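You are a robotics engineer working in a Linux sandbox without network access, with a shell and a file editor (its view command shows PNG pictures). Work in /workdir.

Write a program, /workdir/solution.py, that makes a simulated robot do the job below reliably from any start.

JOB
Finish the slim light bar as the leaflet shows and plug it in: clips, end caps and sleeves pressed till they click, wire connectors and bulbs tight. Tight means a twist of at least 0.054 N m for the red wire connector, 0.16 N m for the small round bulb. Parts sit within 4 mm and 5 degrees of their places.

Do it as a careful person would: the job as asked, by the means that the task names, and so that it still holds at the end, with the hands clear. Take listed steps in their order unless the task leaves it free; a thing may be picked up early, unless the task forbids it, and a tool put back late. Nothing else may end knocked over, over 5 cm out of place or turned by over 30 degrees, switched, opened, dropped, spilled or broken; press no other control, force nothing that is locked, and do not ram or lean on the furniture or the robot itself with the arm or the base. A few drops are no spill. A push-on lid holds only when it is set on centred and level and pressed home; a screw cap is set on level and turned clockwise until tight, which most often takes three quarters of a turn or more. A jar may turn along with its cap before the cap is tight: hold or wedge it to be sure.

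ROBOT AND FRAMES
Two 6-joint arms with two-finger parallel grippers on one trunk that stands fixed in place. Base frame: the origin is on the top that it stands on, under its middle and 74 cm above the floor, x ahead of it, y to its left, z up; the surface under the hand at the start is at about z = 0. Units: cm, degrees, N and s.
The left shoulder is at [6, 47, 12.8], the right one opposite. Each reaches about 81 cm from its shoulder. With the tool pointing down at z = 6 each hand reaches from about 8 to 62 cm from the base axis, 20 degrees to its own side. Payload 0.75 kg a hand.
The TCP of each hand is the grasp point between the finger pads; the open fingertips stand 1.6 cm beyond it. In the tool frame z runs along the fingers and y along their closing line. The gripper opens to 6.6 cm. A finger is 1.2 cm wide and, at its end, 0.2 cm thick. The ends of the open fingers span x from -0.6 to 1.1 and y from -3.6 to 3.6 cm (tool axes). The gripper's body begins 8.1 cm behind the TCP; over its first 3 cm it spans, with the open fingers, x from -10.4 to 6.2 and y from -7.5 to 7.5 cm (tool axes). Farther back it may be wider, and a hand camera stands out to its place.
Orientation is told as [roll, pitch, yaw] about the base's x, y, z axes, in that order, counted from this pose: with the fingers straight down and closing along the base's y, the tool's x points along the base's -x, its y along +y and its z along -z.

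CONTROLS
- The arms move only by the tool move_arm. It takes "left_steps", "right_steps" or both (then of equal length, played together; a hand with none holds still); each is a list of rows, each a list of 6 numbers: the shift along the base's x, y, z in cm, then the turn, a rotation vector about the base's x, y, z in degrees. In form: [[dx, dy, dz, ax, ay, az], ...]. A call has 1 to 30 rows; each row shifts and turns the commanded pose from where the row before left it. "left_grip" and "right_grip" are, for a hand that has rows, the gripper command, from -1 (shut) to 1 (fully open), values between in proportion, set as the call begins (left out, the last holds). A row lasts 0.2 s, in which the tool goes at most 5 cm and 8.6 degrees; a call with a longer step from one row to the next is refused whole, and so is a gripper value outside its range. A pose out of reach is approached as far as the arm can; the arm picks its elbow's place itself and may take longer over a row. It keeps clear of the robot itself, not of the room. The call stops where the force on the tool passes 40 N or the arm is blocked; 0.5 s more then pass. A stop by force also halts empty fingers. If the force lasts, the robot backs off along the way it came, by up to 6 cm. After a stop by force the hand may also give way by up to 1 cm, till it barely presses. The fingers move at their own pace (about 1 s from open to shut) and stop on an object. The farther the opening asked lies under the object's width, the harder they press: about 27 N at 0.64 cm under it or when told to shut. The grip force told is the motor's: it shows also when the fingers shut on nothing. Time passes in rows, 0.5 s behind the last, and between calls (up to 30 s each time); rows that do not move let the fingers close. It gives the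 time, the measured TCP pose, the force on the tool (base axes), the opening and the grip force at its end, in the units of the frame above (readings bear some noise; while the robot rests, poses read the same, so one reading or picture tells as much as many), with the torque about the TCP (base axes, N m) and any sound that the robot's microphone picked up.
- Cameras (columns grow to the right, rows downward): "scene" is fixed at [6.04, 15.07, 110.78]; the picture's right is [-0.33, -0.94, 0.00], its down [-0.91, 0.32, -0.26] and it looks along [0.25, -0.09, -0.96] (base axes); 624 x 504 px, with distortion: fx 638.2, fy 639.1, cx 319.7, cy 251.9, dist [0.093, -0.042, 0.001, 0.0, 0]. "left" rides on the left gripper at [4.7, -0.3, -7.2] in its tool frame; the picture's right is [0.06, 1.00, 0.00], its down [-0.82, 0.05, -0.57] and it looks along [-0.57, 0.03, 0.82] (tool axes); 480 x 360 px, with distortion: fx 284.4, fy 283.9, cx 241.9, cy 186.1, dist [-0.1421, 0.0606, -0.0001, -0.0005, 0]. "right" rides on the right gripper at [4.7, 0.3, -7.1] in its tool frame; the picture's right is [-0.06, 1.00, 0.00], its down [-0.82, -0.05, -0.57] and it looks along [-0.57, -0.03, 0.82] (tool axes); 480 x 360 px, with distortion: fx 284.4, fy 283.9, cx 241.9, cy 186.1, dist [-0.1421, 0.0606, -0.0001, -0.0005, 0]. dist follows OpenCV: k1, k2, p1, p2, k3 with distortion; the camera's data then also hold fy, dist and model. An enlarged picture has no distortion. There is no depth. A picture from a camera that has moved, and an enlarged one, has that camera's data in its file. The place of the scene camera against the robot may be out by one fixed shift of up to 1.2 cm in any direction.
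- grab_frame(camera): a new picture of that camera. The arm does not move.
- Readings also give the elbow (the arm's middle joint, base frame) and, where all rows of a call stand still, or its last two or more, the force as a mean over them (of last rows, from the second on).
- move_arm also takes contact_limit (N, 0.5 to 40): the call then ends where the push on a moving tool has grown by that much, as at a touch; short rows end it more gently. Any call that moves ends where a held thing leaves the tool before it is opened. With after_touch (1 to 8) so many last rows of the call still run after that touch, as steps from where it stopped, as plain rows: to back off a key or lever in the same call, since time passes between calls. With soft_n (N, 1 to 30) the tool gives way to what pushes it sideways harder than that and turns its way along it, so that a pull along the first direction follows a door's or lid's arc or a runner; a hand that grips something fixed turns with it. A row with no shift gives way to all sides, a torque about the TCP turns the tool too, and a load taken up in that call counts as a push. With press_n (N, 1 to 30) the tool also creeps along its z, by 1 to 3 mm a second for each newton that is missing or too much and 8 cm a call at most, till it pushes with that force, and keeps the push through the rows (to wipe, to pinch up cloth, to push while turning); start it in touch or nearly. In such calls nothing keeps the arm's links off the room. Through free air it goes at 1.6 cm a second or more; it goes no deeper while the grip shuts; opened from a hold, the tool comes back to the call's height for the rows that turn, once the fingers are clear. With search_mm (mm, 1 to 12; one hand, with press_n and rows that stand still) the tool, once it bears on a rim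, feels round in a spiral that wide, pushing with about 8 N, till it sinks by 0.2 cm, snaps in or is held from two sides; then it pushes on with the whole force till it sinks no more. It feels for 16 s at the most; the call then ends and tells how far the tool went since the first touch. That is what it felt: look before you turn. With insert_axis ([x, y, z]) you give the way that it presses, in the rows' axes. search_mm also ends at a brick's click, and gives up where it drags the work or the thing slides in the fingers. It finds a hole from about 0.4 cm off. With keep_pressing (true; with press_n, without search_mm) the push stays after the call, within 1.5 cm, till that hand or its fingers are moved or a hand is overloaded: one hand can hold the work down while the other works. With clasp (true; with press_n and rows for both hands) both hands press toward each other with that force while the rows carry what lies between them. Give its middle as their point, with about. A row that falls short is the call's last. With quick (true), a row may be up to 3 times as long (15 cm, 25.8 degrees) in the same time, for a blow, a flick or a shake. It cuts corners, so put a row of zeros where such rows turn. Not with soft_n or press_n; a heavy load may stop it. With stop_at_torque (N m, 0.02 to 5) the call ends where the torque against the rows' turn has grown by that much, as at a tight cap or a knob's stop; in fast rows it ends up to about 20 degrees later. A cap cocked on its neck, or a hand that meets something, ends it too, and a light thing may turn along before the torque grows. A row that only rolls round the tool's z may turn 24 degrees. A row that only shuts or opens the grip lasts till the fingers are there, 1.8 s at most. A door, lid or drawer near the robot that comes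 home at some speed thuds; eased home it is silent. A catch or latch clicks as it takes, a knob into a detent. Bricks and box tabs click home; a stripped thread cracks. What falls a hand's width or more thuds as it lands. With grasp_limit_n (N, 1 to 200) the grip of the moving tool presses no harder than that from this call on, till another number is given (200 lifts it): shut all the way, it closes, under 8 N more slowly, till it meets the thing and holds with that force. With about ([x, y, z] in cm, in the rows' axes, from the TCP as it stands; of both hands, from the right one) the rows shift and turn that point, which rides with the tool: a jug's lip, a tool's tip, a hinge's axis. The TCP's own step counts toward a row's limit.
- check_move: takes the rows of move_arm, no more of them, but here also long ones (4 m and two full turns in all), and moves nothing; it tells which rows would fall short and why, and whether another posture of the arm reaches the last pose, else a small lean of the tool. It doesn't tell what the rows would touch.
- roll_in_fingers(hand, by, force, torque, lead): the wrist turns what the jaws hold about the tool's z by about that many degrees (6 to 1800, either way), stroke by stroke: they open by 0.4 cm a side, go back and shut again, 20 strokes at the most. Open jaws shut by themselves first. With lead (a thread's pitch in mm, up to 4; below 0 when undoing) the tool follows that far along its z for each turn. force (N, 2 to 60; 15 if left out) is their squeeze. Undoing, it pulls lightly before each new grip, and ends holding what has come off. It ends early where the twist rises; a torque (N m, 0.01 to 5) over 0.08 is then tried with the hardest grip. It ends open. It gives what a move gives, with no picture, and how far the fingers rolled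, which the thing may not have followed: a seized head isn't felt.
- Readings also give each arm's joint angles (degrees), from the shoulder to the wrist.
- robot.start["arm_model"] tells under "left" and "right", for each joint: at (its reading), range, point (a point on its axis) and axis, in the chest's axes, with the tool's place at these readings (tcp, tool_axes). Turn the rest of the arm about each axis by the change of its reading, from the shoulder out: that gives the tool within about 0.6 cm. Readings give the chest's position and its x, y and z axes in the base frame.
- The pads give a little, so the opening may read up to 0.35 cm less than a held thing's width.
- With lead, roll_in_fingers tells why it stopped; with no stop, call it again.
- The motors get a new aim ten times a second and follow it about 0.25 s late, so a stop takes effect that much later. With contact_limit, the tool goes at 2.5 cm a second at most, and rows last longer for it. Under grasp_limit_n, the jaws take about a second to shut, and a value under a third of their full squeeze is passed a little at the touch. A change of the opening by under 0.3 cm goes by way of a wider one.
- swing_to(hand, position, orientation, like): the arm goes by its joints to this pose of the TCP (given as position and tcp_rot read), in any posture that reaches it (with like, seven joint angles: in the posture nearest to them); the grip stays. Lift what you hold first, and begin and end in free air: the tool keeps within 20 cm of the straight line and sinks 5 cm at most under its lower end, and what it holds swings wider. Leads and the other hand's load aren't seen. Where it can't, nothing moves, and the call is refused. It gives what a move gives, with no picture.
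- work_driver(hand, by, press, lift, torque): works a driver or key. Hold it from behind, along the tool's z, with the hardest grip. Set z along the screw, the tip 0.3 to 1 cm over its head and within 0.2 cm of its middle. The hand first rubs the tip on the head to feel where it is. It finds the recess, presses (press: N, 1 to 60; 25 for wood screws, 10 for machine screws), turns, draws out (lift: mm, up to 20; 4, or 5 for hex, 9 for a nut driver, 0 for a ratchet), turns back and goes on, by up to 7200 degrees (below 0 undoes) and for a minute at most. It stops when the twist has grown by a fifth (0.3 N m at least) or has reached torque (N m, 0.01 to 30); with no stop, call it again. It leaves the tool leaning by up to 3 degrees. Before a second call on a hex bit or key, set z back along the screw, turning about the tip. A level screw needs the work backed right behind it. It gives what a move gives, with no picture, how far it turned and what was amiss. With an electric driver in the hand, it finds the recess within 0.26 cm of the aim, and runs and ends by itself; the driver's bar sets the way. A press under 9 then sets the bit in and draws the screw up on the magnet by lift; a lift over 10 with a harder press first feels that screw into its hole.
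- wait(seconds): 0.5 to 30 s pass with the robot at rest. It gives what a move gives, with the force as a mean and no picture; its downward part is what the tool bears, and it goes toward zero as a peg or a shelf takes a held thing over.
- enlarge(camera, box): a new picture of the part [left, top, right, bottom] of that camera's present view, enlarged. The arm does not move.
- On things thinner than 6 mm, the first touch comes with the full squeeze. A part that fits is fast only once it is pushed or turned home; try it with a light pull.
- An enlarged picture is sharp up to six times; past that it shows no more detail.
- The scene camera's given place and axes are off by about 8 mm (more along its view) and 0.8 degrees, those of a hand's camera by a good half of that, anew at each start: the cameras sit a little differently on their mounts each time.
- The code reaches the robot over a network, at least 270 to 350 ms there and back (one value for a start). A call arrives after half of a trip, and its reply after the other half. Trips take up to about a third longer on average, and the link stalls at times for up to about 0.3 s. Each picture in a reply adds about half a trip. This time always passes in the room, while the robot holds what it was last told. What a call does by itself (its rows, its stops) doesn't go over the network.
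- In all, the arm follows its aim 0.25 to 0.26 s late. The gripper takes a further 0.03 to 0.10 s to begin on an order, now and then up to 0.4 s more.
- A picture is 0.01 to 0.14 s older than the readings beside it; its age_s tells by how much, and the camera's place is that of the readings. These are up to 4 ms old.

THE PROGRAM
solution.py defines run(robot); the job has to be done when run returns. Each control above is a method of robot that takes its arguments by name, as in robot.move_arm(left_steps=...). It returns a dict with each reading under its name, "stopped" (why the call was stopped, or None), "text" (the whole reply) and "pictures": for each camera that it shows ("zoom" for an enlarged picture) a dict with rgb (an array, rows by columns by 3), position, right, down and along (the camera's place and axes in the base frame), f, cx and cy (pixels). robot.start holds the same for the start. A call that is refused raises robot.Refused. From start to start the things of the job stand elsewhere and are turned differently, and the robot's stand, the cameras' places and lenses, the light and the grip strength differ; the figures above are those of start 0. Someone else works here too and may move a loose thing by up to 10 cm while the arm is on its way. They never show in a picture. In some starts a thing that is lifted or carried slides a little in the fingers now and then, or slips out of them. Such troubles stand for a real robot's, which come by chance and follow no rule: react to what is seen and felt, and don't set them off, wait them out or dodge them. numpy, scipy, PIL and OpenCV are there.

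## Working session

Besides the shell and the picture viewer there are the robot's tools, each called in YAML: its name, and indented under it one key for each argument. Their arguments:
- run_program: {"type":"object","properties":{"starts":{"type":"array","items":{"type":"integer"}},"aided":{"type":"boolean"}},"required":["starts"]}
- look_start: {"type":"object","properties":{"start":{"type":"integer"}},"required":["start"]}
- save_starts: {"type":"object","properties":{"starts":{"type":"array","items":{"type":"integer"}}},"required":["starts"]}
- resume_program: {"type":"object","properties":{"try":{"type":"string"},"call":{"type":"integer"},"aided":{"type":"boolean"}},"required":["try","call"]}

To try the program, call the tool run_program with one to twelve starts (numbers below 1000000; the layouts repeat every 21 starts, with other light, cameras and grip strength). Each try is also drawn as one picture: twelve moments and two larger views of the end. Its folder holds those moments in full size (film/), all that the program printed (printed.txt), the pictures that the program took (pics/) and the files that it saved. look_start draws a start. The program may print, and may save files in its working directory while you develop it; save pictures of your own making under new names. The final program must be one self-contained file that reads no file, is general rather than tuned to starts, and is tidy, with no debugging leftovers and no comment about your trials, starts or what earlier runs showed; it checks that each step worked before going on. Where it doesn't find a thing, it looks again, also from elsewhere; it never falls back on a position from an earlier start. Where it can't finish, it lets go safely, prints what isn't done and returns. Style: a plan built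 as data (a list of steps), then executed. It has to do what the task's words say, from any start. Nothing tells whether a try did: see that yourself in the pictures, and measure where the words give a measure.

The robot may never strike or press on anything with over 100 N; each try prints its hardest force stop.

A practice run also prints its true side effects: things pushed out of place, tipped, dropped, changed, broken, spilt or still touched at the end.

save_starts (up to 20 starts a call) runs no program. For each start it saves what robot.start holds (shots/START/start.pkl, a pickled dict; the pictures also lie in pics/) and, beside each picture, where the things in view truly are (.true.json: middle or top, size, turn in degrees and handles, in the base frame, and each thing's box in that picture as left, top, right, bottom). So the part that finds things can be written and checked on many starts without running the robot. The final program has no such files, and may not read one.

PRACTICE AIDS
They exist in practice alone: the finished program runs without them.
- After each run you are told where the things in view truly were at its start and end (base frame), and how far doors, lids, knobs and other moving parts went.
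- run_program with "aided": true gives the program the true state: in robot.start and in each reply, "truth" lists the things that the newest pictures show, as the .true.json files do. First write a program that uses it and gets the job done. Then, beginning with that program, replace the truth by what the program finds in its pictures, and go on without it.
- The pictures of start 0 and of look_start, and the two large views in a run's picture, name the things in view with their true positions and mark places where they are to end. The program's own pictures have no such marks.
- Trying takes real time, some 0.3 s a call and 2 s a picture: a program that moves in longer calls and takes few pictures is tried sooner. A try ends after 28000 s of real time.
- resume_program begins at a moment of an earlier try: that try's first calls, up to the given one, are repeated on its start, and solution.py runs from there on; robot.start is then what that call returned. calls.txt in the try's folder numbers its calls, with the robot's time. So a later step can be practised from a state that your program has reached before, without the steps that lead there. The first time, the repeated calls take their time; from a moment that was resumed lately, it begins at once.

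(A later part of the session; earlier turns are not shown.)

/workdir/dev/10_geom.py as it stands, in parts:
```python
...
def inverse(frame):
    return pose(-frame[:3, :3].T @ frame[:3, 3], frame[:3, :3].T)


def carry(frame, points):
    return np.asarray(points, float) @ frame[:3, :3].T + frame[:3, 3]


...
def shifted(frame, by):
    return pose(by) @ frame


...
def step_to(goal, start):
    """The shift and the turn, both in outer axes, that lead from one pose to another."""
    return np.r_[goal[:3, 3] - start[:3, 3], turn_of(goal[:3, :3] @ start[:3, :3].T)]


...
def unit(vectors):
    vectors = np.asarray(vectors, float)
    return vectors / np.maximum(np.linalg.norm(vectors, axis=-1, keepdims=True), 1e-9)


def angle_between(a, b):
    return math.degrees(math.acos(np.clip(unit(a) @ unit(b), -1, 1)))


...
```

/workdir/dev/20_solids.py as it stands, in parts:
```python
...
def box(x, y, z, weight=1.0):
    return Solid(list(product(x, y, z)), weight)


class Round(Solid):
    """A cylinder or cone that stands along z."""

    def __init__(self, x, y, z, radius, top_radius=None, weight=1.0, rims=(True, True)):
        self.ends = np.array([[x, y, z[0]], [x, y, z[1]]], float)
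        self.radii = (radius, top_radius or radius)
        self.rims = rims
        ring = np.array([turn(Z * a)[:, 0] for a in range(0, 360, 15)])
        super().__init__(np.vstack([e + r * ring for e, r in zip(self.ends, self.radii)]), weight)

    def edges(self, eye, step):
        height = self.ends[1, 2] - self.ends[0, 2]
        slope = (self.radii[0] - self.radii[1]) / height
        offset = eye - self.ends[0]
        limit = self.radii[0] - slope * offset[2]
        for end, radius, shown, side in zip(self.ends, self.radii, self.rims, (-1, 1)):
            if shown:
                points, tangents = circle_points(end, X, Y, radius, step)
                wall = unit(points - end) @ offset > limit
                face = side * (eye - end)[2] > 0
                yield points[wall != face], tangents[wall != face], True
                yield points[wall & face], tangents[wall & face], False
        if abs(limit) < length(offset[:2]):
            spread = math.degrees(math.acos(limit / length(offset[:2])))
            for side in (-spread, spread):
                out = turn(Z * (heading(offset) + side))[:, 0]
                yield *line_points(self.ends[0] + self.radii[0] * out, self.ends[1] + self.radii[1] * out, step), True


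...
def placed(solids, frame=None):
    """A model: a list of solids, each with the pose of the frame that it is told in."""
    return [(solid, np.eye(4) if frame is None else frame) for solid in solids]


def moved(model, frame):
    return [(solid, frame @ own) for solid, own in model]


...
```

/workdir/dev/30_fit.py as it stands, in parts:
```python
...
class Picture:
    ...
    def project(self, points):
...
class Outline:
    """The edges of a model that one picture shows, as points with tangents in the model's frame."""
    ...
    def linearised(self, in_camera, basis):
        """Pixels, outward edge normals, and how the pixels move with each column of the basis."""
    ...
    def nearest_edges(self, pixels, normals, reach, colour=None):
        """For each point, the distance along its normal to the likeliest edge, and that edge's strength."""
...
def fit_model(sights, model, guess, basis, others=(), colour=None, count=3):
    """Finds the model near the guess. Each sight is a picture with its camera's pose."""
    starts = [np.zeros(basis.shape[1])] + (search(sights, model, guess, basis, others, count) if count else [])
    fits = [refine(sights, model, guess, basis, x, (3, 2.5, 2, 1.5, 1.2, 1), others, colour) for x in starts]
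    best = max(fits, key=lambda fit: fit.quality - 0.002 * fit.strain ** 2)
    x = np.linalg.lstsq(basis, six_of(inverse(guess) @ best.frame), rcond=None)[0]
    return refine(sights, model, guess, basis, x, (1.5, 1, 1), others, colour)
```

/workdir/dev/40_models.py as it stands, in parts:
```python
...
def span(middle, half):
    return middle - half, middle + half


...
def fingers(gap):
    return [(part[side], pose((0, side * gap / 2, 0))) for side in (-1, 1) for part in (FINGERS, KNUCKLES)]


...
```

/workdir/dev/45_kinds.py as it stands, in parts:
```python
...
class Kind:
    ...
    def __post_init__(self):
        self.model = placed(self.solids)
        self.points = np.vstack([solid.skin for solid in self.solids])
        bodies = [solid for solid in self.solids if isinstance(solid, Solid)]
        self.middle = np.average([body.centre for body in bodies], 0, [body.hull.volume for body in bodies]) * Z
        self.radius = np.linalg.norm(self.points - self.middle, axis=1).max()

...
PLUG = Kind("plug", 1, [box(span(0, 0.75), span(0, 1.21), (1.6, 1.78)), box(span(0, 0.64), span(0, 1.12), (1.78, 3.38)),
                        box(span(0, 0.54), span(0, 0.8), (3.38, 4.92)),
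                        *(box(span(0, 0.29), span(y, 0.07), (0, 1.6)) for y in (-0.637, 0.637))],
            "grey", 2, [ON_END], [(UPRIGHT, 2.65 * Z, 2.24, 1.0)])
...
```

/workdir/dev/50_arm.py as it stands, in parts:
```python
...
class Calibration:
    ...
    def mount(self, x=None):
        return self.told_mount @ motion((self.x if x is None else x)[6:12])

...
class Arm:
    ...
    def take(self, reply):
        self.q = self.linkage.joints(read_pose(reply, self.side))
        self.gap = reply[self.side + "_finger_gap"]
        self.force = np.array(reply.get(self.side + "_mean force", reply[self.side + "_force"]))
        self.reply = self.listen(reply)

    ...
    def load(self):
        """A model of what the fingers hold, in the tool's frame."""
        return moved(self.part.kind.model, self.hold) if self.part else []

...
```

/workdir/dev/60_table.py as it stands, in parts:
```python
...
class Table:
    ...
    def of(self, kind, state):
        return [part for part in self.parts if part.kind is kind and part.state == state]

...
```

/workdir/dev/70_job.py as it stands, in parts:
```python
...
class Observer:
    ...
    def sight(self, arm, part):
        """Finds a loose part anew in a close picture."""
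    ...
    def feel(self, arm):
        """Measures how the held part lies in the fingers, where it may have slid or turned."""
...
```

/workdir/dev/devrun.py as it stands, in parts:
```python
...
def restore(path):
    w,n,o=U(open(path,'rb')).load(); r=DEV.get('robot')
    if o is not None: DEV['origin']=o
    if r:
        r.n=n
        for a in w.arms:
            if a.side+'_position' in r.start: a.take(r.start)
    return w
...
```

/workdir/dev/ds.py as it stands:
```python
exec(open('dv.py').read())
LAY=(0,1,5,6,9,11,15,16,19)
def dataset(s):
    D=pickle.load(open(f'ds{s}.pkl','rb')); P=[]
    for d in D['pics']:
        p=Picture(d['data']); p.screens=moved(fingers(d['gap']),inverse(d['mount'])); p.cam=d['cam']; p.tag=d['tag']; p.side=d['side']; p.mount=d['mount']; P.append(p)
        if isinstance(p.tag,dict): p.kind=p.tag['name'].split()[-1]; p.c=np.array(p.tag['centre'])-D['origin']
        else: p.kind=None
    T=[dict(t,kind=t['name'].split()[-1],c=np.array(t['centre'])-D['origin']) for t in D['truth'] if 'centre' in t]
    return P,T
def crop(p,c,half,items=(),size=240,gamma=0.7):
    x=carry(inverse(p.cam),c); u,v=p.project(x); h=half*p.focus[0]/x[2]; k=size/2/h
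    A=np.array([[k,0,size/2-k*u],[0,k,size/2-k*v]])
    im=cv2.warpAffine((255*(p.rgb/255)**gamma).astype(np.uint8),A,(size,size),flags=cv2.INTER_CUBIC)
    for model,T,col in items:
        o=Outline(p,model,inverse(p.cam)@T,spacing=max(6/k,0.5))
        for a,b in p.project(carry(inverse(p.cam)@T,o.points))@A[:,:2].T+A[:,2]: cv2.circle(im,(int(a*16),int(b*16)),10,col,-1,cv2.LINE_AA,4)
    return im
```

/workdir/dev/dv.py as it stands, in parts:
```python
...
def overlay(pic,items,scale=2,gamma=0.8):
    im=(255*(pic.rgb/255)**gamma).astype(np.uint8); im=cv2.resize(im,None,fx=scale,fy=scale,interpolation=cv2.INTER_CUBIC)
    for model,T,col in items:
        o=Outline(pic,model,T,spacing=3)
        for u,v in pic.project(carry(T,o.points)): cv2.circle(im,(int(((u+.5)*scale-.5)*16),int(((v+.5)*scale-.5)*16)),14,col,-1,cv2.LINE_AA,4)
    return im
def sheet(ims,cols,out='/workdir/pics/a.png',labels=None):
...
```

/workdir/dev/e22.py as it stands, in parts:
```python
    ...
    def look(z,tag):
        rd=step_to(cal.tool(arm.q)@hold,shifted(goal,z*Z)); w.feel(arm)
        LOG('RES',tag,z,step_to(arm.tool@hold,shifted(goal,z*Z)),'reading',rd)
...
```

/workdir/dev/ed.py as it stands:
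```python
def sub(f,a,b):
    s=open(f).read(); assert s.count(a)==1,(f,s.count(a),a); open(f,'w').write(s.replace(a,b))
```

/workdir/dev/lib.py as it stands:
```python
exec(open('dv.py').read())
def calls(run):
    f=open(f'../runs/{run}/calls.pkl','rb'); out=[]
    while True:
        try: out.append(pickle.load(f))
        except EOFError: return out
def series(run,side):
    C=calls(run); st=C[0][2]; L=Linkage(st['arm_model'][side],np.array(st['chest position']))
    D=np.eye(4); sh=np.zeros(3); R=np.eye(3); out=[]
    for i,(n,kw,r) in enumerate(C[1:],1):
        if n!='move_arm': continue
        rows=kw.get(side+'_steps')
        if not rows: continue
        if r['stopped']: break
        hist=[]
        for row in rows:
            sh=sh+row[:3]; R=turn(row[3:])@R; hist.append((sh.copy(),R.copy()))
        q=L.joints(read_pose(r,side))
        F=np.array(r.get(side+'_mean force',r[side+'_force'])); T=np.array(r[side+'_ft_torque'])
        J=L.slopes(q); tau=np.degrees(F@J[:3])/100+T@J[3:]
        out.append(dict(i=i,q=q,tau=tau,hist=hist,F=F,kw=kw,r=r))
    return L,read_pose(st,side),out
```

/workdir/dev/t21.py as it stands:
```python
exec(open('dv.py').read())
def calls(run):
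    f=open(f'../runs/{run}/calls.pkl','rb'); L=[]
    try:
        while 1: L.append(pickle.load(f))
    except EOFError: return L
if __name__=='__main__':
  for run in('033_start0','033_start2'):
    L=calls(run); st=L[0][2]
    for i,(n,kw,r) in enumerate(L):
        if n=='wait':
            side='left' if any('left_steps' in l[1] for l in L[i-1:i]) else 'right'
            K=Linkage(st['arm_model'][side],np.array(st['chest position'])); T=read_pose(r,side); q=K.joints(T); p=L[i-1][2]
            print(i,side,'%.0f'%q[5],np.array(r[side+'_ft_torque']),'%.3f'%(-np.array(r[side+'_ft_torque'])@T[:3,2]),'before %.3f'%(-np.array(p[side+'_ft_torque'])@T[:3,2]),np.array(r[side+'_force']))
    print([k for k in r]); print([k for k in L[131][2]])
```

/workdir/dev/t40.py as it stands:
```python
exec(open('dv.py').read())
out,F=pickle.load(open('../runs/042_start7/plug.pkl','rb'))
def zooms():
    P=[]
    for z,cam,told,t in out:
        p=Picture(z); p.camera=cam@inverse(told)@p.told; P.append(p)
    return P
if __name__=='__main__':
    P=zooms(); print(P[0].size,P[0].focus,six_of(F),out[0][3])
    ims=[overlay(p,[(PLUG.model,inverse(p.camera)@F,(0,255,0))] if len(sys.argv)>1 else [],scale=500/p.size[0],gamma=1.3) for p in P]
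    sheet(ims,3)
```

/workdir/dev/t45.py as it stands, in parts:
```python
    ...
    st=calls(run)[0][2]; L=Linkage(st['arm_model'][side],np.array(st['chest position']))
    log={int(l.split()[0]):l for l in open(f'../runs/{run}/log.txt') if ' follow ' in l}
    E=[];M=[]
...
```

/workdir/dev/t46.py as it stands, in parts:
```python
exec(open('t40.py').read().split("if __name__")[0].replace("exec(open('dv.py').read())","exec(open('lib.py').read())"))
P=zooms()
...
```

View /workdir/pics/a.png

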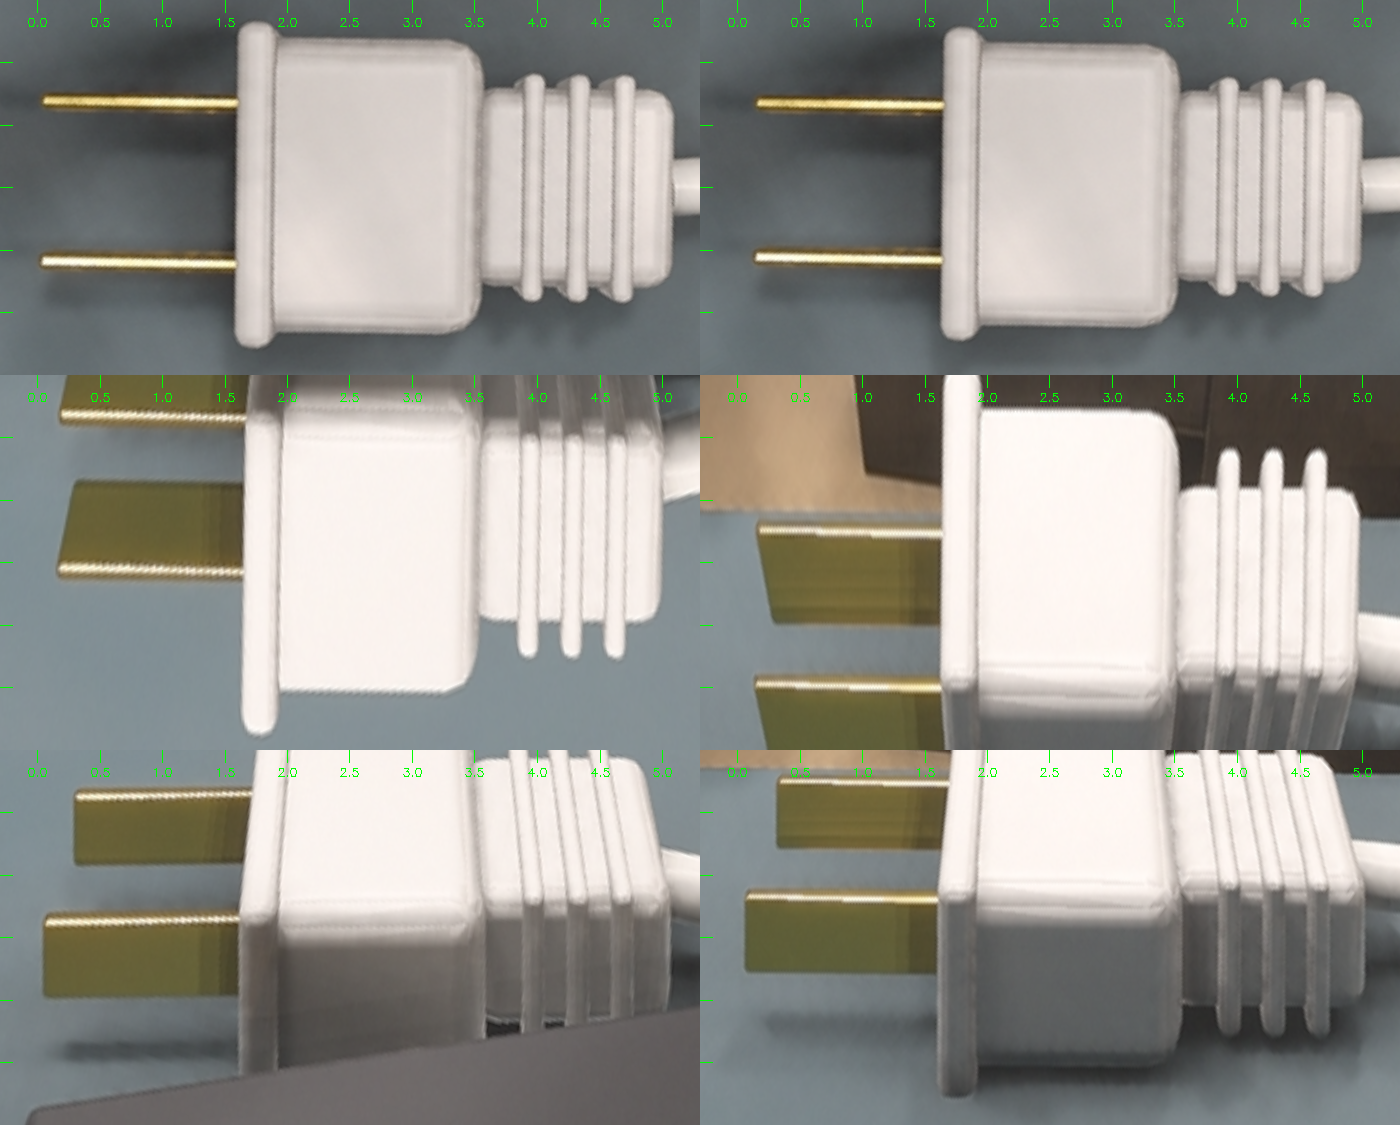

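```bash
cd /workdir/dev; python3 - <<'EOF'
from ed import sub
sub('20_solids.py','''class Round(Solid):''','''class Pebble(Solid):
    """A box with rounded edges. Only its outline is sharp."""

    def __init__(self, x, y, z, rounding, weight=1.0):
        self.core = box(*((low + rounding, high - rounding) for low, high in (x, y, z)))
        self.rounding = rounding
        super().__init__([corner + rounding * np.sign(corner - self.core.centre) * axis
                          for corner in self.core.corners for axis in (X, Y, Z)], weight)

    def edges(self, eye, step):
        for points, tangents, outer in self.core.edges(eye, step):
            if outer:
                outward = unit(np.cross(tangents[0], eye - points[0]))
                yield points + self.rounding * outward * np.sign(outward @ (points[0] - self.centre)), tangents, True


class Round(Solid):''')
EOF
cat > t47.py <<'EOF'
exec(open('t40.py').read().split("if __name__")[0].replace("exec(open('dv.py').read())","exec(open('lib.py').read())"))
P=zooms(); P=P[:5]+P[6:]
p0=dict(px=.3,py=.637,pt=.075,fx=.75,fy=1.25,f0=1.58,f1=1.88,fr=.1,bx=.65,by=1.14,b1=3.48,br=.3,tx=.5,ty=.76,t1=4.96,tr=.2,rx=.6,ry=.87,r0=3.88,rd=.35,rt=.08)
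def model(px,py,pt,fx,fy,f0,f1,fr,bx,by,b1,br,tx,ty,t1,tr,rx,ry,r0,rd,rt):
    return placed([Pebble(span(0,fx),span(0,fy),(f0,f1),fr),Pebble(span(0,bx),span(0,by),(f0,b1),br),Pebble(span(0,tx),span(0,ty),(b1-.3,t1),tr),
      *(Pebble(span(0,rx),span(0,ry),span(r0+k*rd,rt),rt-.02) for k in range(3)),*(Pebble(span(0,px),span(y,pt),(0,f0+.05),.03) for y in(-py,py))])
def score(m,Fs):
    s=w=0
    for p,F in zip(P,Fs):
        T=inverse(p.camera)@F; o=Outline(p,m,T); px,n,_=o.linearised(T,np.eye(6)[:,:1]); off,st=o.nearest_edges(px,n,2)
        s+=(st*np.exp(-.5*(off/1.2)**2)).sum(); w+=len(st)
    return s/w
p=dict(p0); G=shifted(F,0.05*F[:3,2]); Fs=[G]*len(P)
for it in range(4):
    m=model(**p)
    G=fit_model([(q,q.camera) for q in P],m,G,np.diag([.1,.1,.1,1,1,1]),count=0).frame
    Fs=[fit_model([(q,q.camera)],m,G,np.diag([.03,.03,.03,.3,.3,.3]),count=0).frame for q in P]
    for k in p:
        best=max(((score(model(**{**p,k:p[k]+d}),Fs),-abs(d),d) for d in (-.03,-.01,0,.01,.03) if not(k in('fr',) and p[k]+d>.13) and p[k]+d>.045))
        p[k]+=best[2]
    print(best[0],{k:round(v,3) for k,v in p.items()},step_to(G,F),flush=True)
m=model(**p)
sheet([overlay(q,[(m,inverse(q.camera)@f,(0,255,0))],scale=500/q.size[0],gamma=1.1) for q,f in zip(P,Fs)],3)
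EOF
time python3 t47.py
```

```text
0.6873968694696114 {'px': 0.29, 'py': 0.637, 'pt': 0.075, 'fx': 0.75, 'fy': 1.24, 'f0': 1.58, 'f1': 1.88, 'fr': 0.09, 'bx': 0.68, 'by': 1.14, 'b1': 3.49, 'br': 0.27, 'tx': 0.53, 'ty': 0.77, 't1': 4.97, 'tr': 0.17, 'rx': 0.6, 'ry': 0.87, 'r0': 3.88, 'rd': 0.35, 'rt': 0.08} [-0.1  -0.06 -0.01 -0.34  0.67  1.06]
0.7216870066423968 {'px': 0.29, 'py': 0.637, 'pt': 0.065, 'fx': 0.78, 'fy': 1.24, 'f0': 1.59, 'f1': 1.88, 'fr': 0.06, 'bx': 0.71, 'by': 1.15, 'b1': 3.48, 'br': 0.24, 'tx': 0.53, 'ty': 0.77, 't1': 4.98, 'tr': 0.17, 'rx': 0.6, 'ry': 0.87, 'r0': 3.88, 'rd': 0.35, 'rt': 0.08} [-0.09 -0.06 -0.01 -0.23  0.79  1.01]
0.7346944718898366 {'px': 0.3, 'py': 0.637, 'pt': 0.055, 'fx': 0.79, 'fy': 1.23, 'f0': 1.59, 'f1': 1.88, 'fr': 0.07, 'bx': 0.71, 'by': 1.14, 'b1': 3.48, 'br': 0.21, 'tx': 0.53, 'ty': 0.77, 't1': 4.98, 'tr': 0.17, 'rx': 0.61, 'ry': 0.87, 'r0': 3.88, 'rd': 0.35, 'rt': 0.08} [-0.1  -0.06 -0.03 -0.35  1.3   0.98]
0.7394449612108224 {'px': 0.31, 'py': 0.637, 'pt': 0.055, 'fx': 0.8, 'fy': 1.23, 'f0': 1.59, 'f1': 1.88, 'fr': 0.08, 'bx': 0.71, 'by': 1.14, 'b1': 3.48, 'br': 0.21, 'tx': 0.53, 'ty': 0.77, 't1': 4.98, 'tr': 0.17, 'rx': 0.62, 'ry': 0.87, 'r0': 3.88, 'rd': 0.35, 'rt': 0.08} [-0.09 -0.06 -0.03 -0.3   1.51  0.93]
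real	0m46.646s
user	0m46.457s
sys	0m0.148s
```

View /workdir/pics/a.png

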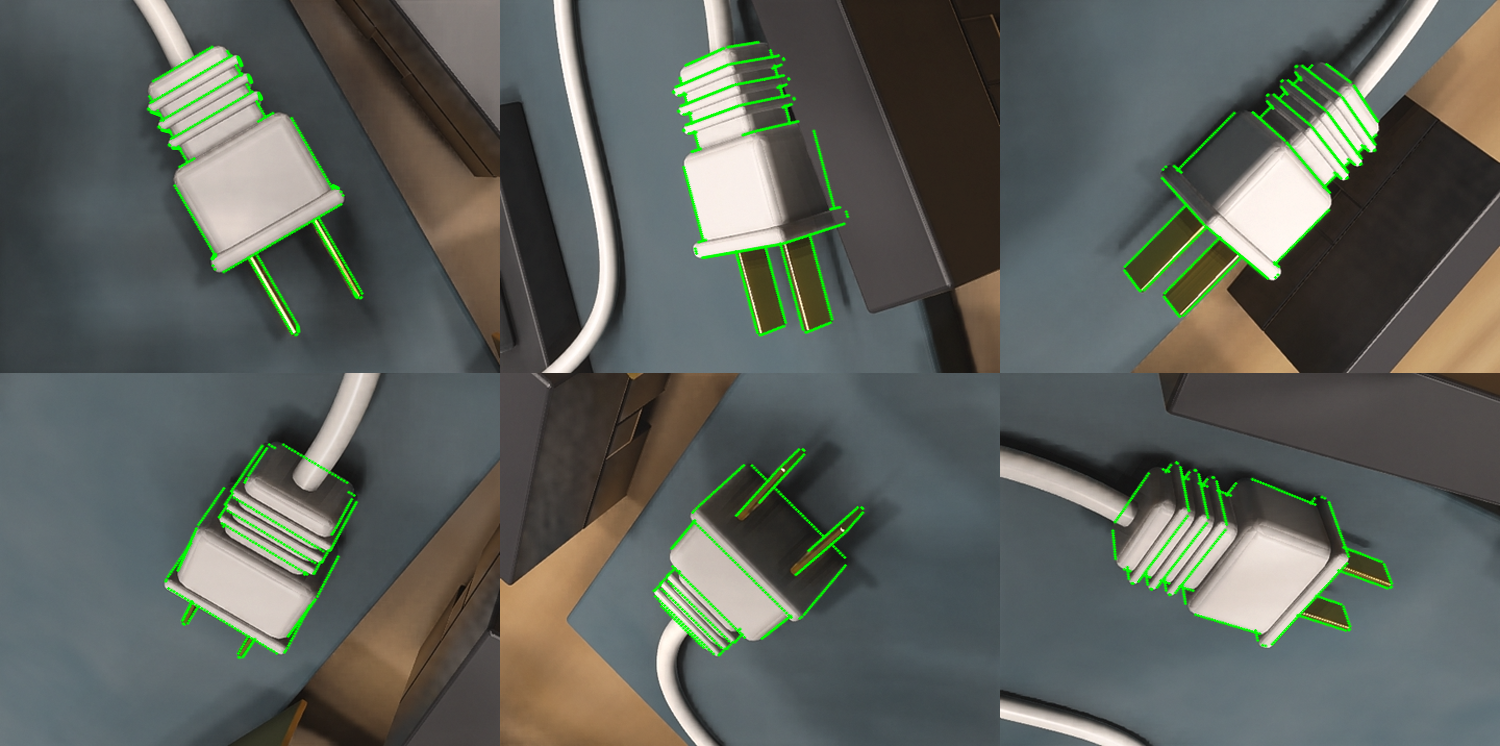

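```bash
cd /workdir/dev; cat t30.py t12.py; ls ../runs/041_start7/pics | tail -4; cat ../runs/041_start7/pics/655_right.json; grep -l "route plug" ../runs/*/log.txt
```

```text
exec(open('t21.py').read().split("if __name__")[0])
run,a,b=sys.argv[1],int(sys.argv[2]),int(sys.argv[3])
C=calls(run); st=C[0][2]
class R: pass
for i in range(a,b+1):
    n,kw,r=C[i]
    if n!='move_arm': continue
    s='right' if 'right_steps' in kw else 'left'
    A=Arm.__new__(Arm); A.side=s; A.linkage=K=Linkage(st['arm_model'][s],np.array(st['chest position']))
    T=read_pose(r,s); q=K.joints(T); F=np.array(r.get(s+'_mean force',r[s+'_force'])); M=np.array(r[s+'_ft_torque'])
    J=K.slopes(q); tau=np.degrees(F@J[:3])/100+M@J[3:]
    rows=np.array(kw[s+'_steps']); z=np.cumsum(rows[:,2])
    print(i,'q',q,'pos',T[:3,3],'F',F,'tau',tau[:3],'z rows',z.round(1), r.get('heard') or '')
exec(open('ds.py').read())
NAME={'cap':'end cap'}
def world(s):
    P,T=dataset(s); o=pickle.load(open(f'ds{s}.pkl','rb'))['origin']
    for p in P: p.camera=p.cam
    S=[p for p in P if p.tag=='survey']
    for side in('left','right'):
        t=surface_tints([p for p in S if p.side==side])
        for p in P:
            if p.side==side: p.tints=t
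    return P,S,T,Table(pose(-o),[(6,47,12.8),(6,-47,12.8)])
if __name__=='__main__':
  for s in map(int,sys.argv[1:]):
    P,S,T,W=world(s); t0=time.time(); W.find_leaflet(S); W.find_clutter(S); out=[f'{s}: leaf {time.time()-t0:.1f}s']
    for k in KINDS:
        t0=time.time(); W.find(k,S); tt=[t for t in T if NAME.get(t['kind'],t['kind'])==k.name]; o=[]
        for p in W.last:
            t=min(tt,key=lambda t:length(t['c']-p.middle)); d=length(t['c']-carry(p.frame,(0,0,t['size'][2]/2))); tl=angle_between(p.frame[:3,2],Z)
            o.append('%.2f'%p.trust+('' if d<0.25 and abs(tl-t['tilt'])<5 else '(d%.1f T%.0f/%d)'%(d,tl,t['tilt']) if d<2 else '(X %.0f,%.0f)'%tuple(p.middle[:2])))
        out.append(f'{k.name[-4:]} '+' '.join(o)+' [%.0fs]'%(time.time()-t0))
    print(' | '.join(out),flush=True); out=[]
    for p in P if os.environ.get('CLOSE') else []:
        if p.kind and p.kind!='cover':
            k=[k for k in KINDS if k.name==NAME.get(p.kind,p.kind)][0]; me=min([q for q in W.parts if q.kind is k],key=lambda q:length(q.middle-p.c))
            FT=[F for ss,t,F in pickle.load(open(f'fit_{p.kind}.pkl','rb'))[0] if ss==s and t['centre']==p.tag['centre']][0]
            if k is PLUG: FT=FT@pose((0,0,-1.6))
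            for pics in ([p],[p]+S):
                r=W.identify(k,pics,W.model([me])[1:],(*me.middle[:2],0)); d=r.middle-carry(FT,k.middle); a=angle_between(r.frame[:3,2],FT[:3,2])
                rival=max([q.trust for q in W.last_all if angle_between(q.frame[:3,2],r.frame[:3,2])>40]+[0])/max(r.trust,0.01)
                if length(d)>0.12 or a>3 or rival>0.85 or r.trust<0.5: out.append('%s%d T%d tr%.2f d%s a%.0f riv%.2f'%(k.name[-4:],len(pics),p.tag['tilt'],r.trust,d,a,rival))
    print('     ','; '.join(out),flush=True)
997_right.json
997_right.png
999_right.json
999_right.png
../runs/029_start0/log.txt
../runs/031_start0/log.txt
../runs/036_start1/log.txt
../runs/036_start3/log.txt
../runs/036_start4/log.txt
../runs/036_start9/log.txt
../runs/041_start1/log.txt
../runs/041_start16/log.txt
../runs/041_start7/log.txtcat: ../runs/041_start7/pics/655_right.json: No such file or directory
```

```bash
cd /workdir/dev; ls ../runs/041_start7/pics | grep -E "^6[4-6]" | tr '\n' ' '; cat ../runs/041_start7/pics/653_right.json; echo; sed -n '645,660p' ../runs/041_start7/calls.txt | cut -c1-120; ls ../runs/036_start1 | tr '\n' ' '
```

```text
643_left.json 643_left.png 646_left.json 646_left.png 648_left.json 648_left.png 653_left.json 653_left.png 656_left.json 656_left.png 658_left.json 658_left.png 660_left.json 660_left.png 662_left.json 662_left.png 664_left.json 664_left.png 666_left.json 666_left.png 668_left.json 668_left.png 
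645 1469.3 s grab_frame
646 1472.4 s move_arm
647 1472.7 s grab_frame
648 1476.0 s move_arm
649 1478.9 s move_arm
650 1480.3 s move_arm
651 1482.3 s move_arm
652 1482.7 s grab_frame
653 1490.3 s move_arm
654 1492.0 s move_arm
655 1492.3 s grab_frame
656 1495.2 s move_arm
657 1495.5 s grab_frame
658 1498.0 s move_arm
659 1498.3 s grab_frame
660 1501.2 s move_arm
calls.pkl calls.txt cp_0.pkl cp_1.pkl cp_10.pkl cp_11.pkl cp_12.pkl cp_13.pkl cp_14.pkl cp_15.pkl cp_2.pkl cp_3.pkl cp_4.pkl cp_5.pkl cp_6.pkl cp_7.pkl cp_8.pkl cp_9.pkl film film.png log.txt ov pics printed.txt solution.py cat: ../runs/041_start7/pics/653_right.json: No such file or directory
```

```bash
cd /workdir/dev; cat ../runs/041_start7/pics/653_left.json; echo; cat ds.py | head -30; python3 - <<'EOF'
exec(open('lib.py').read())
C=calls('041_start7'); print(C[652][:2], C[651][2]['right_position'], C[651][2]['left_position'])
EOF
ls ../runs/041_start7/pics | wc -l;  ls ../runs/041_start7/pics | sort -n | sed -n '1,12p;600,620p' | tr '\n' ' '
```

```text
{"position": [56.28, 28.9, 15.74], "right": [-0.9981, -0.0576, 0.0247], "down": [-0.0321, 0.8078, 0.5885], "along": [-0.0538, 0.5865, -0.8081], "f": 284.4, "cx": 241.9, "cy": 186.1, "fy": 283.9, "dist": [-0.1421, 0.0606, -0.0001, -0.0005, 0], "model": "radial", "age_s": 0.014}
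exec(open('dv.py').read())
LAY=(0,1,5,6,9,11,15,16,19)
def dataset(s):
    D=pickle.load(open(f'ds{s}.pkl','rb')); P=[]
    for d in D['pics']:
        p=Picture(d['data']); p.screens=moved(fingers(d['gap']),inverse(d['mount'])); p.cam=d['cam']; p.tag=d['tag']; p.side=d['side']; p.mount=d['mount']; P.append(p)
        if isinstance(p.tag,dict): p.kind=p.tag['name'].split()[-1]; p.c=np.array(p.tag['centre'])-D['origin']
        else: p.kind=None
    T=[dict(t,kind=t['name'].split()[-1],c=np.array(t['centre'])-D['origin']) for t in D['truth'] if 'centre' in t]
    return P,T
def crop(p,c,half,items=(),size=240,gamma=0.7):
    x=carry(inverse(p.cam),c); u,v=p.project(x); h=half*p.focus[0]/x[2]; k=size/2/h
    A=np.array([[k,0,size/2-k*u],[0,k,size/2-k*v]])
    im=cv2.warpAffine((255*(p.rgb/255)**gamma).astype(np.uint8),A,(size,size),flags=cv2.INTER_CUBIC)
    for model,T,col in items:
        o=Outline(p,model,inverse(p.cam)@T,spacing=max(6/k,0.5))
        for a,b in p.project(carry(inverse(p.cam)@T,o.points))@A[:,:2].T+A[:,2]: cv2.circle(im,(int(a*16),int(b*16)),10,col,-1,cv2.LINE_AA,4)
    return im
('grab_frame', {'camera': 'right'}) [24.12, -23.44, 6.23] [19.71, 45.23, 24.06]
728
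000_left.json 000_left.png 000_right.json 000_right.png 000_scene.json 000_scene.png 004_right.json 004_right.png 006_right.json 006_right.png 009_right.json 009_right.png 949_right.png 951_right.json 951_right.png 953_right.json 953_right.png 955_right.json 955_right.png 957_right.json 957_right.png 959_right.json 959_right.png 961_right.json 961_right.png 963_right.json 963_right.png 965_right.json 965_right.png 975_right.json 975_right.png 977_right.json 977_right.png 
```

```bash
cd /workdir/dev; cat >> lib.py <<'EOF'
def picfiles(run):
    fs=sorted([f for f in glob.glob(f'../runs/{run}/pics/*.json') if not f.endswith('true.json') and int(os.path.basename(f).split('_')[0])>0],key=lambda f:int(os.path.basename(f).split('_')[0]))
    C=calls(run); g=[i for i,c in enumerate(C) if c[0]=='grab_frame']; fs=fs[len(fs)-len(g):]
    return C,dict(zip(g,fs))
class Replay:
    def __init__(s,run): s.C,s.F=picfiles(run); s.i=0
    def grab_frame(s,camera):
        f=s.F[s.i]; assert camera in f; d=json.load(open(f)); d['rgb']=np.array(Image.open(f[:-4]+'png'))[...,:3]
        return dict(s.C[s.i][2],pictures={camera:d})
    def goto(s,w,i):
        s.i=i; arm=w.arms[s.C[i][1]['camera']=='right']; arm.robot=s
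        j=max(k for k in range(i) if s.C[k][0]=='move_arm' and arm.side+'_steps' in s.C[k][1]); arm.take(s.C[j][2]); return arm
    def truth(s,name): return [t for t in s.C[s.i][2].get('truth',[]) if name in t['name']]
    def origin(s): return np.array([t for t in s.C[0][2]['truth'] if 'plug' in t['name']][0]['centre'][:2]+[0])+(12.2,31.4,0)
EOF
cat > t48.py <<'EOF'
exec(open('lib.py').read())
def plug(ribs=1,bx=.73,fx=.81,br=.24):
    return [Pebble(span(0,fx),span(0,1.235),(1.59,1.88),.08),Pebble(span(0,bx),span(0,1.145),(1.6,3.48),br),Pebble(span(0,.53),span(0,.77),(3.2,4.98),.17),
      *(Pebble(span(0,.62),span(0,.87),span(z,.08),.06,ribs) for z in (3.88,4.23,4.58)),*(Pebble(span(0,.31),span(y,.06),(0,1.65),.03) for y in(-.637,.637))]
MODELS=dict(old=list(PLUG.solids),new=plug(),half=plug(0.5))
def setmodel(name): PLUG.solids=MODELS[name]; PLUG.__post_init__()
LOG=lambda *a:None
if __name__=='__main__':
  for run in sys.argv[1:]:
    R=Replay(run); log=[l.split() for l in open(f'../runs/{run}/log.txt')]; first=[int(l[0]) for l in log if l[2:4]==['STEP','15']][0]
    ev=[(int(l[0]),l[2]) for l in log if int(l[0])>first and (l[2] in('sight','gripped') or l[2]=='feel' and l[3]!='narrow')][:int(os.environ.get('N',14))]
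    res={}; ims=[]
    for name in MODELS:
        setmodel(name); w=restore(f'../runs/{run}/cp_15.pkl'); part=w.table.of(PLUG,'loose')[0]; o=R.origin()
        for i,kind in ev:
            if kind=='gripped':
                arm.take(R.C[i][2]); hold=inverse(arm.tool)@part.frame; arm.part,arm.hold,arm.clearness=part,shifted(hold,-carry(hold,PLUG.middle)[1]*Y),1; part.state='held'; continue
            arm=R.goto(w,i)
            try:
                if kind=='sight':
                    if arm.part: part.frame=arm.held; arm.part=None; part.state='loose'
                    w.sight(arm,part); f=part.frame; q=part.trust
                else: w.feel(arm); f=arm.held; q=arm.clearness
            except Trouble: q=-1
            t=R.truth('plug')
            if t:
                t=t[0]; res.setdefault((i,kind,t['tilt']),[]).append('%.2f %s %5.1f'%(q,np.array2string(t['centre']-o-carry(f,(0,0,2.5)),formatter={'float':lambda x:'%5.2f'%x}),angle_between(f[:3,2],Z)))
            if name=='new' and kind=='feel' and len(ims)<8:
                p=arm.look(); p.screens=moved(fingers(arm.gap),inverse(arm.calibration.mount())); T=inverse(arm.calibration.mount())@arm.hold
                im=overlay(p,[(PLUG.model,T,(0,255,0))],3); u,v=(p.project(carry(T,PLUG.middle))*3).astype(int); ims.append(np.pad(im,((200,200),(200,200),(0,0)))[v:v+400,u+20:u+380])
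    print(run)
    for k,v in res.items(): print(k,' | '.join(v))
    sheet(ims,4,f'/workdir/pics/p_{run}.png')
EOF
for r in 041_start7 041_start16 041_start1; do N=18 python3 t48.py $r > o_$r.txt 2>&1 & done; wait; cat o_041*.txt
```

```text
Traceback (most recent call last):
  File "/workdir/dev/t48.py", line 11, in <module>
    ev=[(int(l[0]),l[2]) for l in log if int(l[0])>first and (l[2] in('sight','gripped') or l[2]=='feel' and l[3]!='narrow')][:int(os.environ.get('N',14))]
                                         ~~~^^^^^^
ValueError: invalid literal for int() with base 10: 'cover'
Traceback (most recent call last):
  File "/workdir/dev/t48.py", line 11, in <module>
    ev=[(int(l[0]),l[2]) for l in log if int(l[0])>first and (l[2] in('sight','gripped') or l[2]=='feel' and l[3]!='narrow')][:int(os.environ.get('N',14))]
                                         ~~~^^^^^^
ValueError: invalid literal for int() with base 10: 'cover'
Traceback (most recent call last):
  File "/workdir/dev/t48.py", line 11, in <module>
    ev=[(int(l[0]),l[2]) for l in log if int(l[0])>first and (l[2] in('sight','gripped') or l[2]=='feel' and l[3]!='narrow')][:int(os.environ.get('N',14))]
                                         ~~~^^^^^^
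ValueError: invalid literal for int() with base 10: 'cover'
```

```bash
cd /workdir/dev; sed -i "s#for l in open(f'../runs/{run}/log.txt')\]; first#for l in open(f'../runs/{run}/log.txt') if l[0].isdigit()]; first#" t48.py
for r in 041_start7 041_start16 041_start1; do N=18 python3 t48.py $r > o_$r.txt 2>&1 & done; wait; cat o_041*.txt
```

```text
041_start1
(682, 'sight', 90) 0.65 [-0.06  0.06  0.03]  90.0 | 0.59 [-0.06  0.07  0.04]  89.9 | 0.61 [-0.05  0.07  0.03]  89.9
(684, 'sight', 90) 0.59 [-0.04  0.10  0.05]  90.1 | 0.56 [-0.05  0.12  0.07]  90.0 | 0.58 [-0.05  0.12  0.07]  90.0
(689, 'feel', 90) 0.63 [-0.01  0.08  0.05]  91.2 | 0.62 [-0.02  0.15  0.16]  87.6 | 0.64 [-0.02  0.15  0.14]  87.4
(691, 'feel', 89) 0.61 [-0.03  0.07 -0.03]  89.9 | 0.61 [-0.06  0.12  0.06]  85.6 | 0.64 [-0.06  0.12  0.04]  85.6
(693, 'feel', 89) 0.60 [-0.03  0.05 -0.03]  89.9 | 0.61 [-0.06  0.11  0.07]  85.6 | 0.64 [-0.06  0.10  0.05]  85.5
(695, 'feel', 89) 0.60 [-0.08  0.16 -0.08]  86.8 | 0.62 [-0.09  0.18  0.04]  85.7 | 0.65 [-0.09  0.17  0.02]  85.6
(700, 'sight', 90) -1.00 [ 0.02 -0.14 -0.48]  86.8 | -1.00 [ 0.01 -0.12 -0.36]  85.7 | -1.00 [ 0.01 -0.13 -0.38]  85.6
(702, 'sight', 90) -1.00 [ 0.02 -0.14 -0.48]  86.8 | -1.00 [ 0.01 -0.12 -0.36]  85.7 | -1.00 [ 0.01 -0.13 -0.38]  85.6
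(707, 'feel', 90) -1.00 [ 0.12 -0.04  2.42]  86.8 | -1.00 [ 0.11 -0.02  2.54]  85.7 | -1.00 [ 0.11 -0.03  2.52]  85.6
(710, 'feel', 2) -1.00 [11.52 -11.04  8.02]  86.8 | -1.00 [11.51 -11.02  8.14]  85.7 | -1.00 [11.51 -11.03  8.12]  85.6
(712, 'feel', 1) -1.00 [11.42 -11.14  6.62]  86.8 | -1.00 [11.41 -11.12  6.74]  85.7 | -1.00 [11.41 -11.13  6.72]  85.6
(714, 'feel', 2) 0.30 [-6.18 -0.39 -3.29]  79.7 | -1.00 [11.31 -11.12  5.94]  85.7 | -1.00 [11.31 -11.13  5.92]  85.6
(716, 'feel', 2) -1.00 [-5.98 -0.39 -3.79]  79.7 | -1.00 [11.51 -11.12  5.44]  85.7 | -1.00 [11.51 -11.13  5.42]  85.6
(718, 'feel', 2) -1.00 [-6.08 -0.39 -4.19]  79.7 | -1.00 [11.41 -11.12  5.04]  85.7 | -1.00 [11.41 -11.13  5.02]  85.6
(720, 'feel', 2) 0.31 [-6.15 -0.29 -3.28]  80.5 | -1.00 [11.41 -11.12  4.84]  85.7 | -1.00 [11.41 -11.13  4.82]  85.6
(722, 'feel', 2) -1.00 [-6.15 -0.29 -3.48]  80.5 | -1.00 [11.41 -11.12  4.64]  85.7 | -1.00 [11.41 -11.13  4.62]  85.6
041_start16
(654, 'sight', 90) 0.58 [-0.03  0.05  0.04]  89.9 | 0.60 [-0.05 -0.01  0.05]  89.8 | 0.59 [-0.05  0.01  0.05]  89.8
(656, 'sight', 90) 0.56 [-0.00 -0.00  0.05]  89.8 | 0.65 [-0.02  0.12  0.10]  89.6 | 0.63 [-0.02  0.01  0.05]  89.8
(661, 'feel', 90) 0.62 [-0.04 -0.19  0.02]  92.2 | 0.72 [-0.06 -0.01  0.05]  89.7 | 0.71 [-0.06 -0.07 -0.01]  92.2
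(664, 'feel', 88) 0.62 [ 0.02 -0.21  0.05]  90.3 | 0.71 [ 0.01 -0.01  0.07]  87.6 | 0.72 [ 0.01 -0.06  0.00]  90.2
(666, 'feel', 88) 0.64 [ 0.02 -0.13  0.05]  90.1 | 0.74 [ 0.01  0.08  0.05]  87.2 | 0.72 [ 0.01  0.03 -0.02]  89.8
(668, 'feel', 88) 0.63 [ 0.00 -0.18  0.03]  90.0 | 0.71 [-0.03  0.04  0.03]  87.0 | 0.69 [-0.02 -0.00 -0.04]  89.7
(675, 'sight', 90) -1.00 [ 0.00 -0.08 -0.37]  90.0 | -1.00 [-0.03  0.14 -0.37]  87.0 | -1.00 [-0.02  0.10 -0.44]  89.7
(677, 'sight', 90) -1.00 [ 0.00 -0.08 -0.37]  90.0 | -1.00 [-0.03  0.14 -0.37]  87.0 | -1.00 [-0.02  0.10 -0.44]  89.7
(682, 'feel', 90) 1.00 [-0.18  3.49 -7.07]  93.1 | 1.00 [-0.18  3.72 -7.06]  90.2 | 1.00 [-0.18  3.67 -7.13]  92.8
(685, 'feel', 3) 1.00 [ 7.22 -0.08 -3.27]   0.2 | 1.00 [ 7.22 -0.08 -3.50]   2.9 | 1.00 [ 7.29 -0.07 -3.45]   0.6
(687, 'feel', 2) 1.00 [ 7.21  0.01 -3.30]   0.8 | 1.00 [ 7.20  0.01 -3.53]   2.4 | 1.00 [ 7.27  0.01 -3.48]   1.1
(689, 'feel', 2) 1.00 [ 7.17  0.04 -3.36]   1.2 | 1.00 [ 7.17  0.04 -3.59]   1.9 | 1.00 [ 7.24  0.05 -3.54]   0.8
(691, 'feel', 1) 1.00 [ 7.07  0.05 -3.48]   2.1 | 1.00 [ 7.07  0.06 -3.71]   1.0 | 1.00 [ 7.14  0.06 -3.66]   1.8
(693, 'feel', 1) 1.00 [ 7.11 -0.00 -3.46]   2.2 | 1.00 [ 7.10  0.00 -3.69]   0.9 | 1.00 [ 7.17  0.00 -3.64]   1.8
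(695, 'feel', 0) 1.00 [ 7.12 -0.01 -3.48]   2.4 | 1.00 [ 7.11  0.00 -3.71]   0.9 | 1.00 [ 7.18  0.00 -3.66]   1.9
(697, 'feel', 0) 1.00 [ 7.05 -0.00 -3.46]   2.5 | 1.00 [ 7.04  0.00 -3.69]   0.8 | 1.00 [ 7.11  0.00 -3.64]   2.0
041_start7
(645, 'sight', 90) 0.55 [-0.02 -0.06  0.03]  89.6 | 0.65 [-0.05 -0.01  0.03]  89.8 | 0.63 [-0.05 -0.01  0.03]  89.8
(647, 'sight', 90) 0.50 [-0.04 -0.17  0.04]  89.5 | 0.65 [-0.02  0.01  0.02]  90.0 | 0.61 [-0.03 -0.12  0.04]  89.5
(652, 'feel', 90) 0.73 [-0.27 -0.94  0.62]  83.3 | 0.84 [-0.07  0.05 -0.11]  90.5 | 0.79 [-0.08 -0.02 -0.10]  90.6
(655, 'feel', 21) 0.65 [ 0.59  0.04  0.94]   2.8 | 0.67 [-0.15  0.01  0.06]  21.6 | 0.68 [-0.16  0.01  0.09]  21.7
(657, 'feel', 21) 0.72 [ 0.68  0.05  0.93]   3.0 | 0.66 [-0.06  0.01  0.08]  22.0 | 0.67 [-0.07  0.01  0.12]  22.1
(659, 'feel', 21) 0.63 [ 0.64  0.10  0.84]   2.9 | 0.65 [-0.10  0.06  0.02]  22.0 | 0.67 [-0.10  0.07  0.06]  22.2
(661, 'feel', 21) 0.72 [ 0.60  0.10  0.87]   3.1 | 0.65 [-0.14  0.07  0.06]  22.2 | 0.65 [-0.14  0.07  0.11]  22.5
(663, 'feel', 21) 0.70 [ 0.65  0.10  0.80]   3.0 | 0.63 [-0.09  0.07  0.01]  22.1 | 0.64 [-0.10  0.07  0.07]  22.4
(665, 'feel', 21) 0.66 [ 0.64  0.07  0.81]   3.3 | 0.64 [-0.10  0.05 -0.01]  22.3 | 0.65 [-0.11  0.05  0.06]  22.6
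(667, 'feel', 21) 0.71 [ 0.62  0.03  0.80]   3.5 | 0.62 [-0.11  0.02 -0.01]  22.5 | 0.65 [-0.12  0.02  0.02]  22.6
(669, 'feel', 22) 0.69 [ 0.62  0.06  0.82]   3.8 | 0.59 [-0.13  0.06  0.01]  22.9 | 0.61 [-0.13  0.07  0.04]  23.0
(671, 'feel', 23) 0.72 [ 0.73  0.00  0.86]   3.8 | 0.64 [-0.02  0.02 -0.00]  23.5 | 0.65 [-0.04  0.03  0.07]  23.8
(673, 'feel', 23) 0.71 [ 0.75  0.03  0.85]   3.8 | 0.60 [-0.05  0.06  0.03]  24.3 | 0.63 [-0.05  0.06  0.03]  24.4
(675, 'feel', 16) 0.73 [ 0.89  0.03  0.75]   4.2 | 0.68 [-0.03  0.02 -0.01]  17.0 | 0.72 [-0.03  0.03  0.03]  17.2
(677, 'feel', 16) 0.72 [ 0.81  0.02  0.75]   4.1 | 0.69 [-0.11  0.02 -0.02]  16.9 | 0.71 [-0.11  0.03  0.03]  17.2
(679, 'feel', 16) 0.73 [ 0.80  0.03  0.75]   4.0 | 0.69 [-0.11  0.03 -0.04]  17.1 | 0.70 [-0.11  0.05  0.01]  17.4
(681, 'feel', 16) 0.71 [ 0.81  0.02  0.77]   4.0 | 0.66 [-0.10  0.02 -0.03]  17.0 | 0.67 [-0.10  0.05  0.05]  17.4
```

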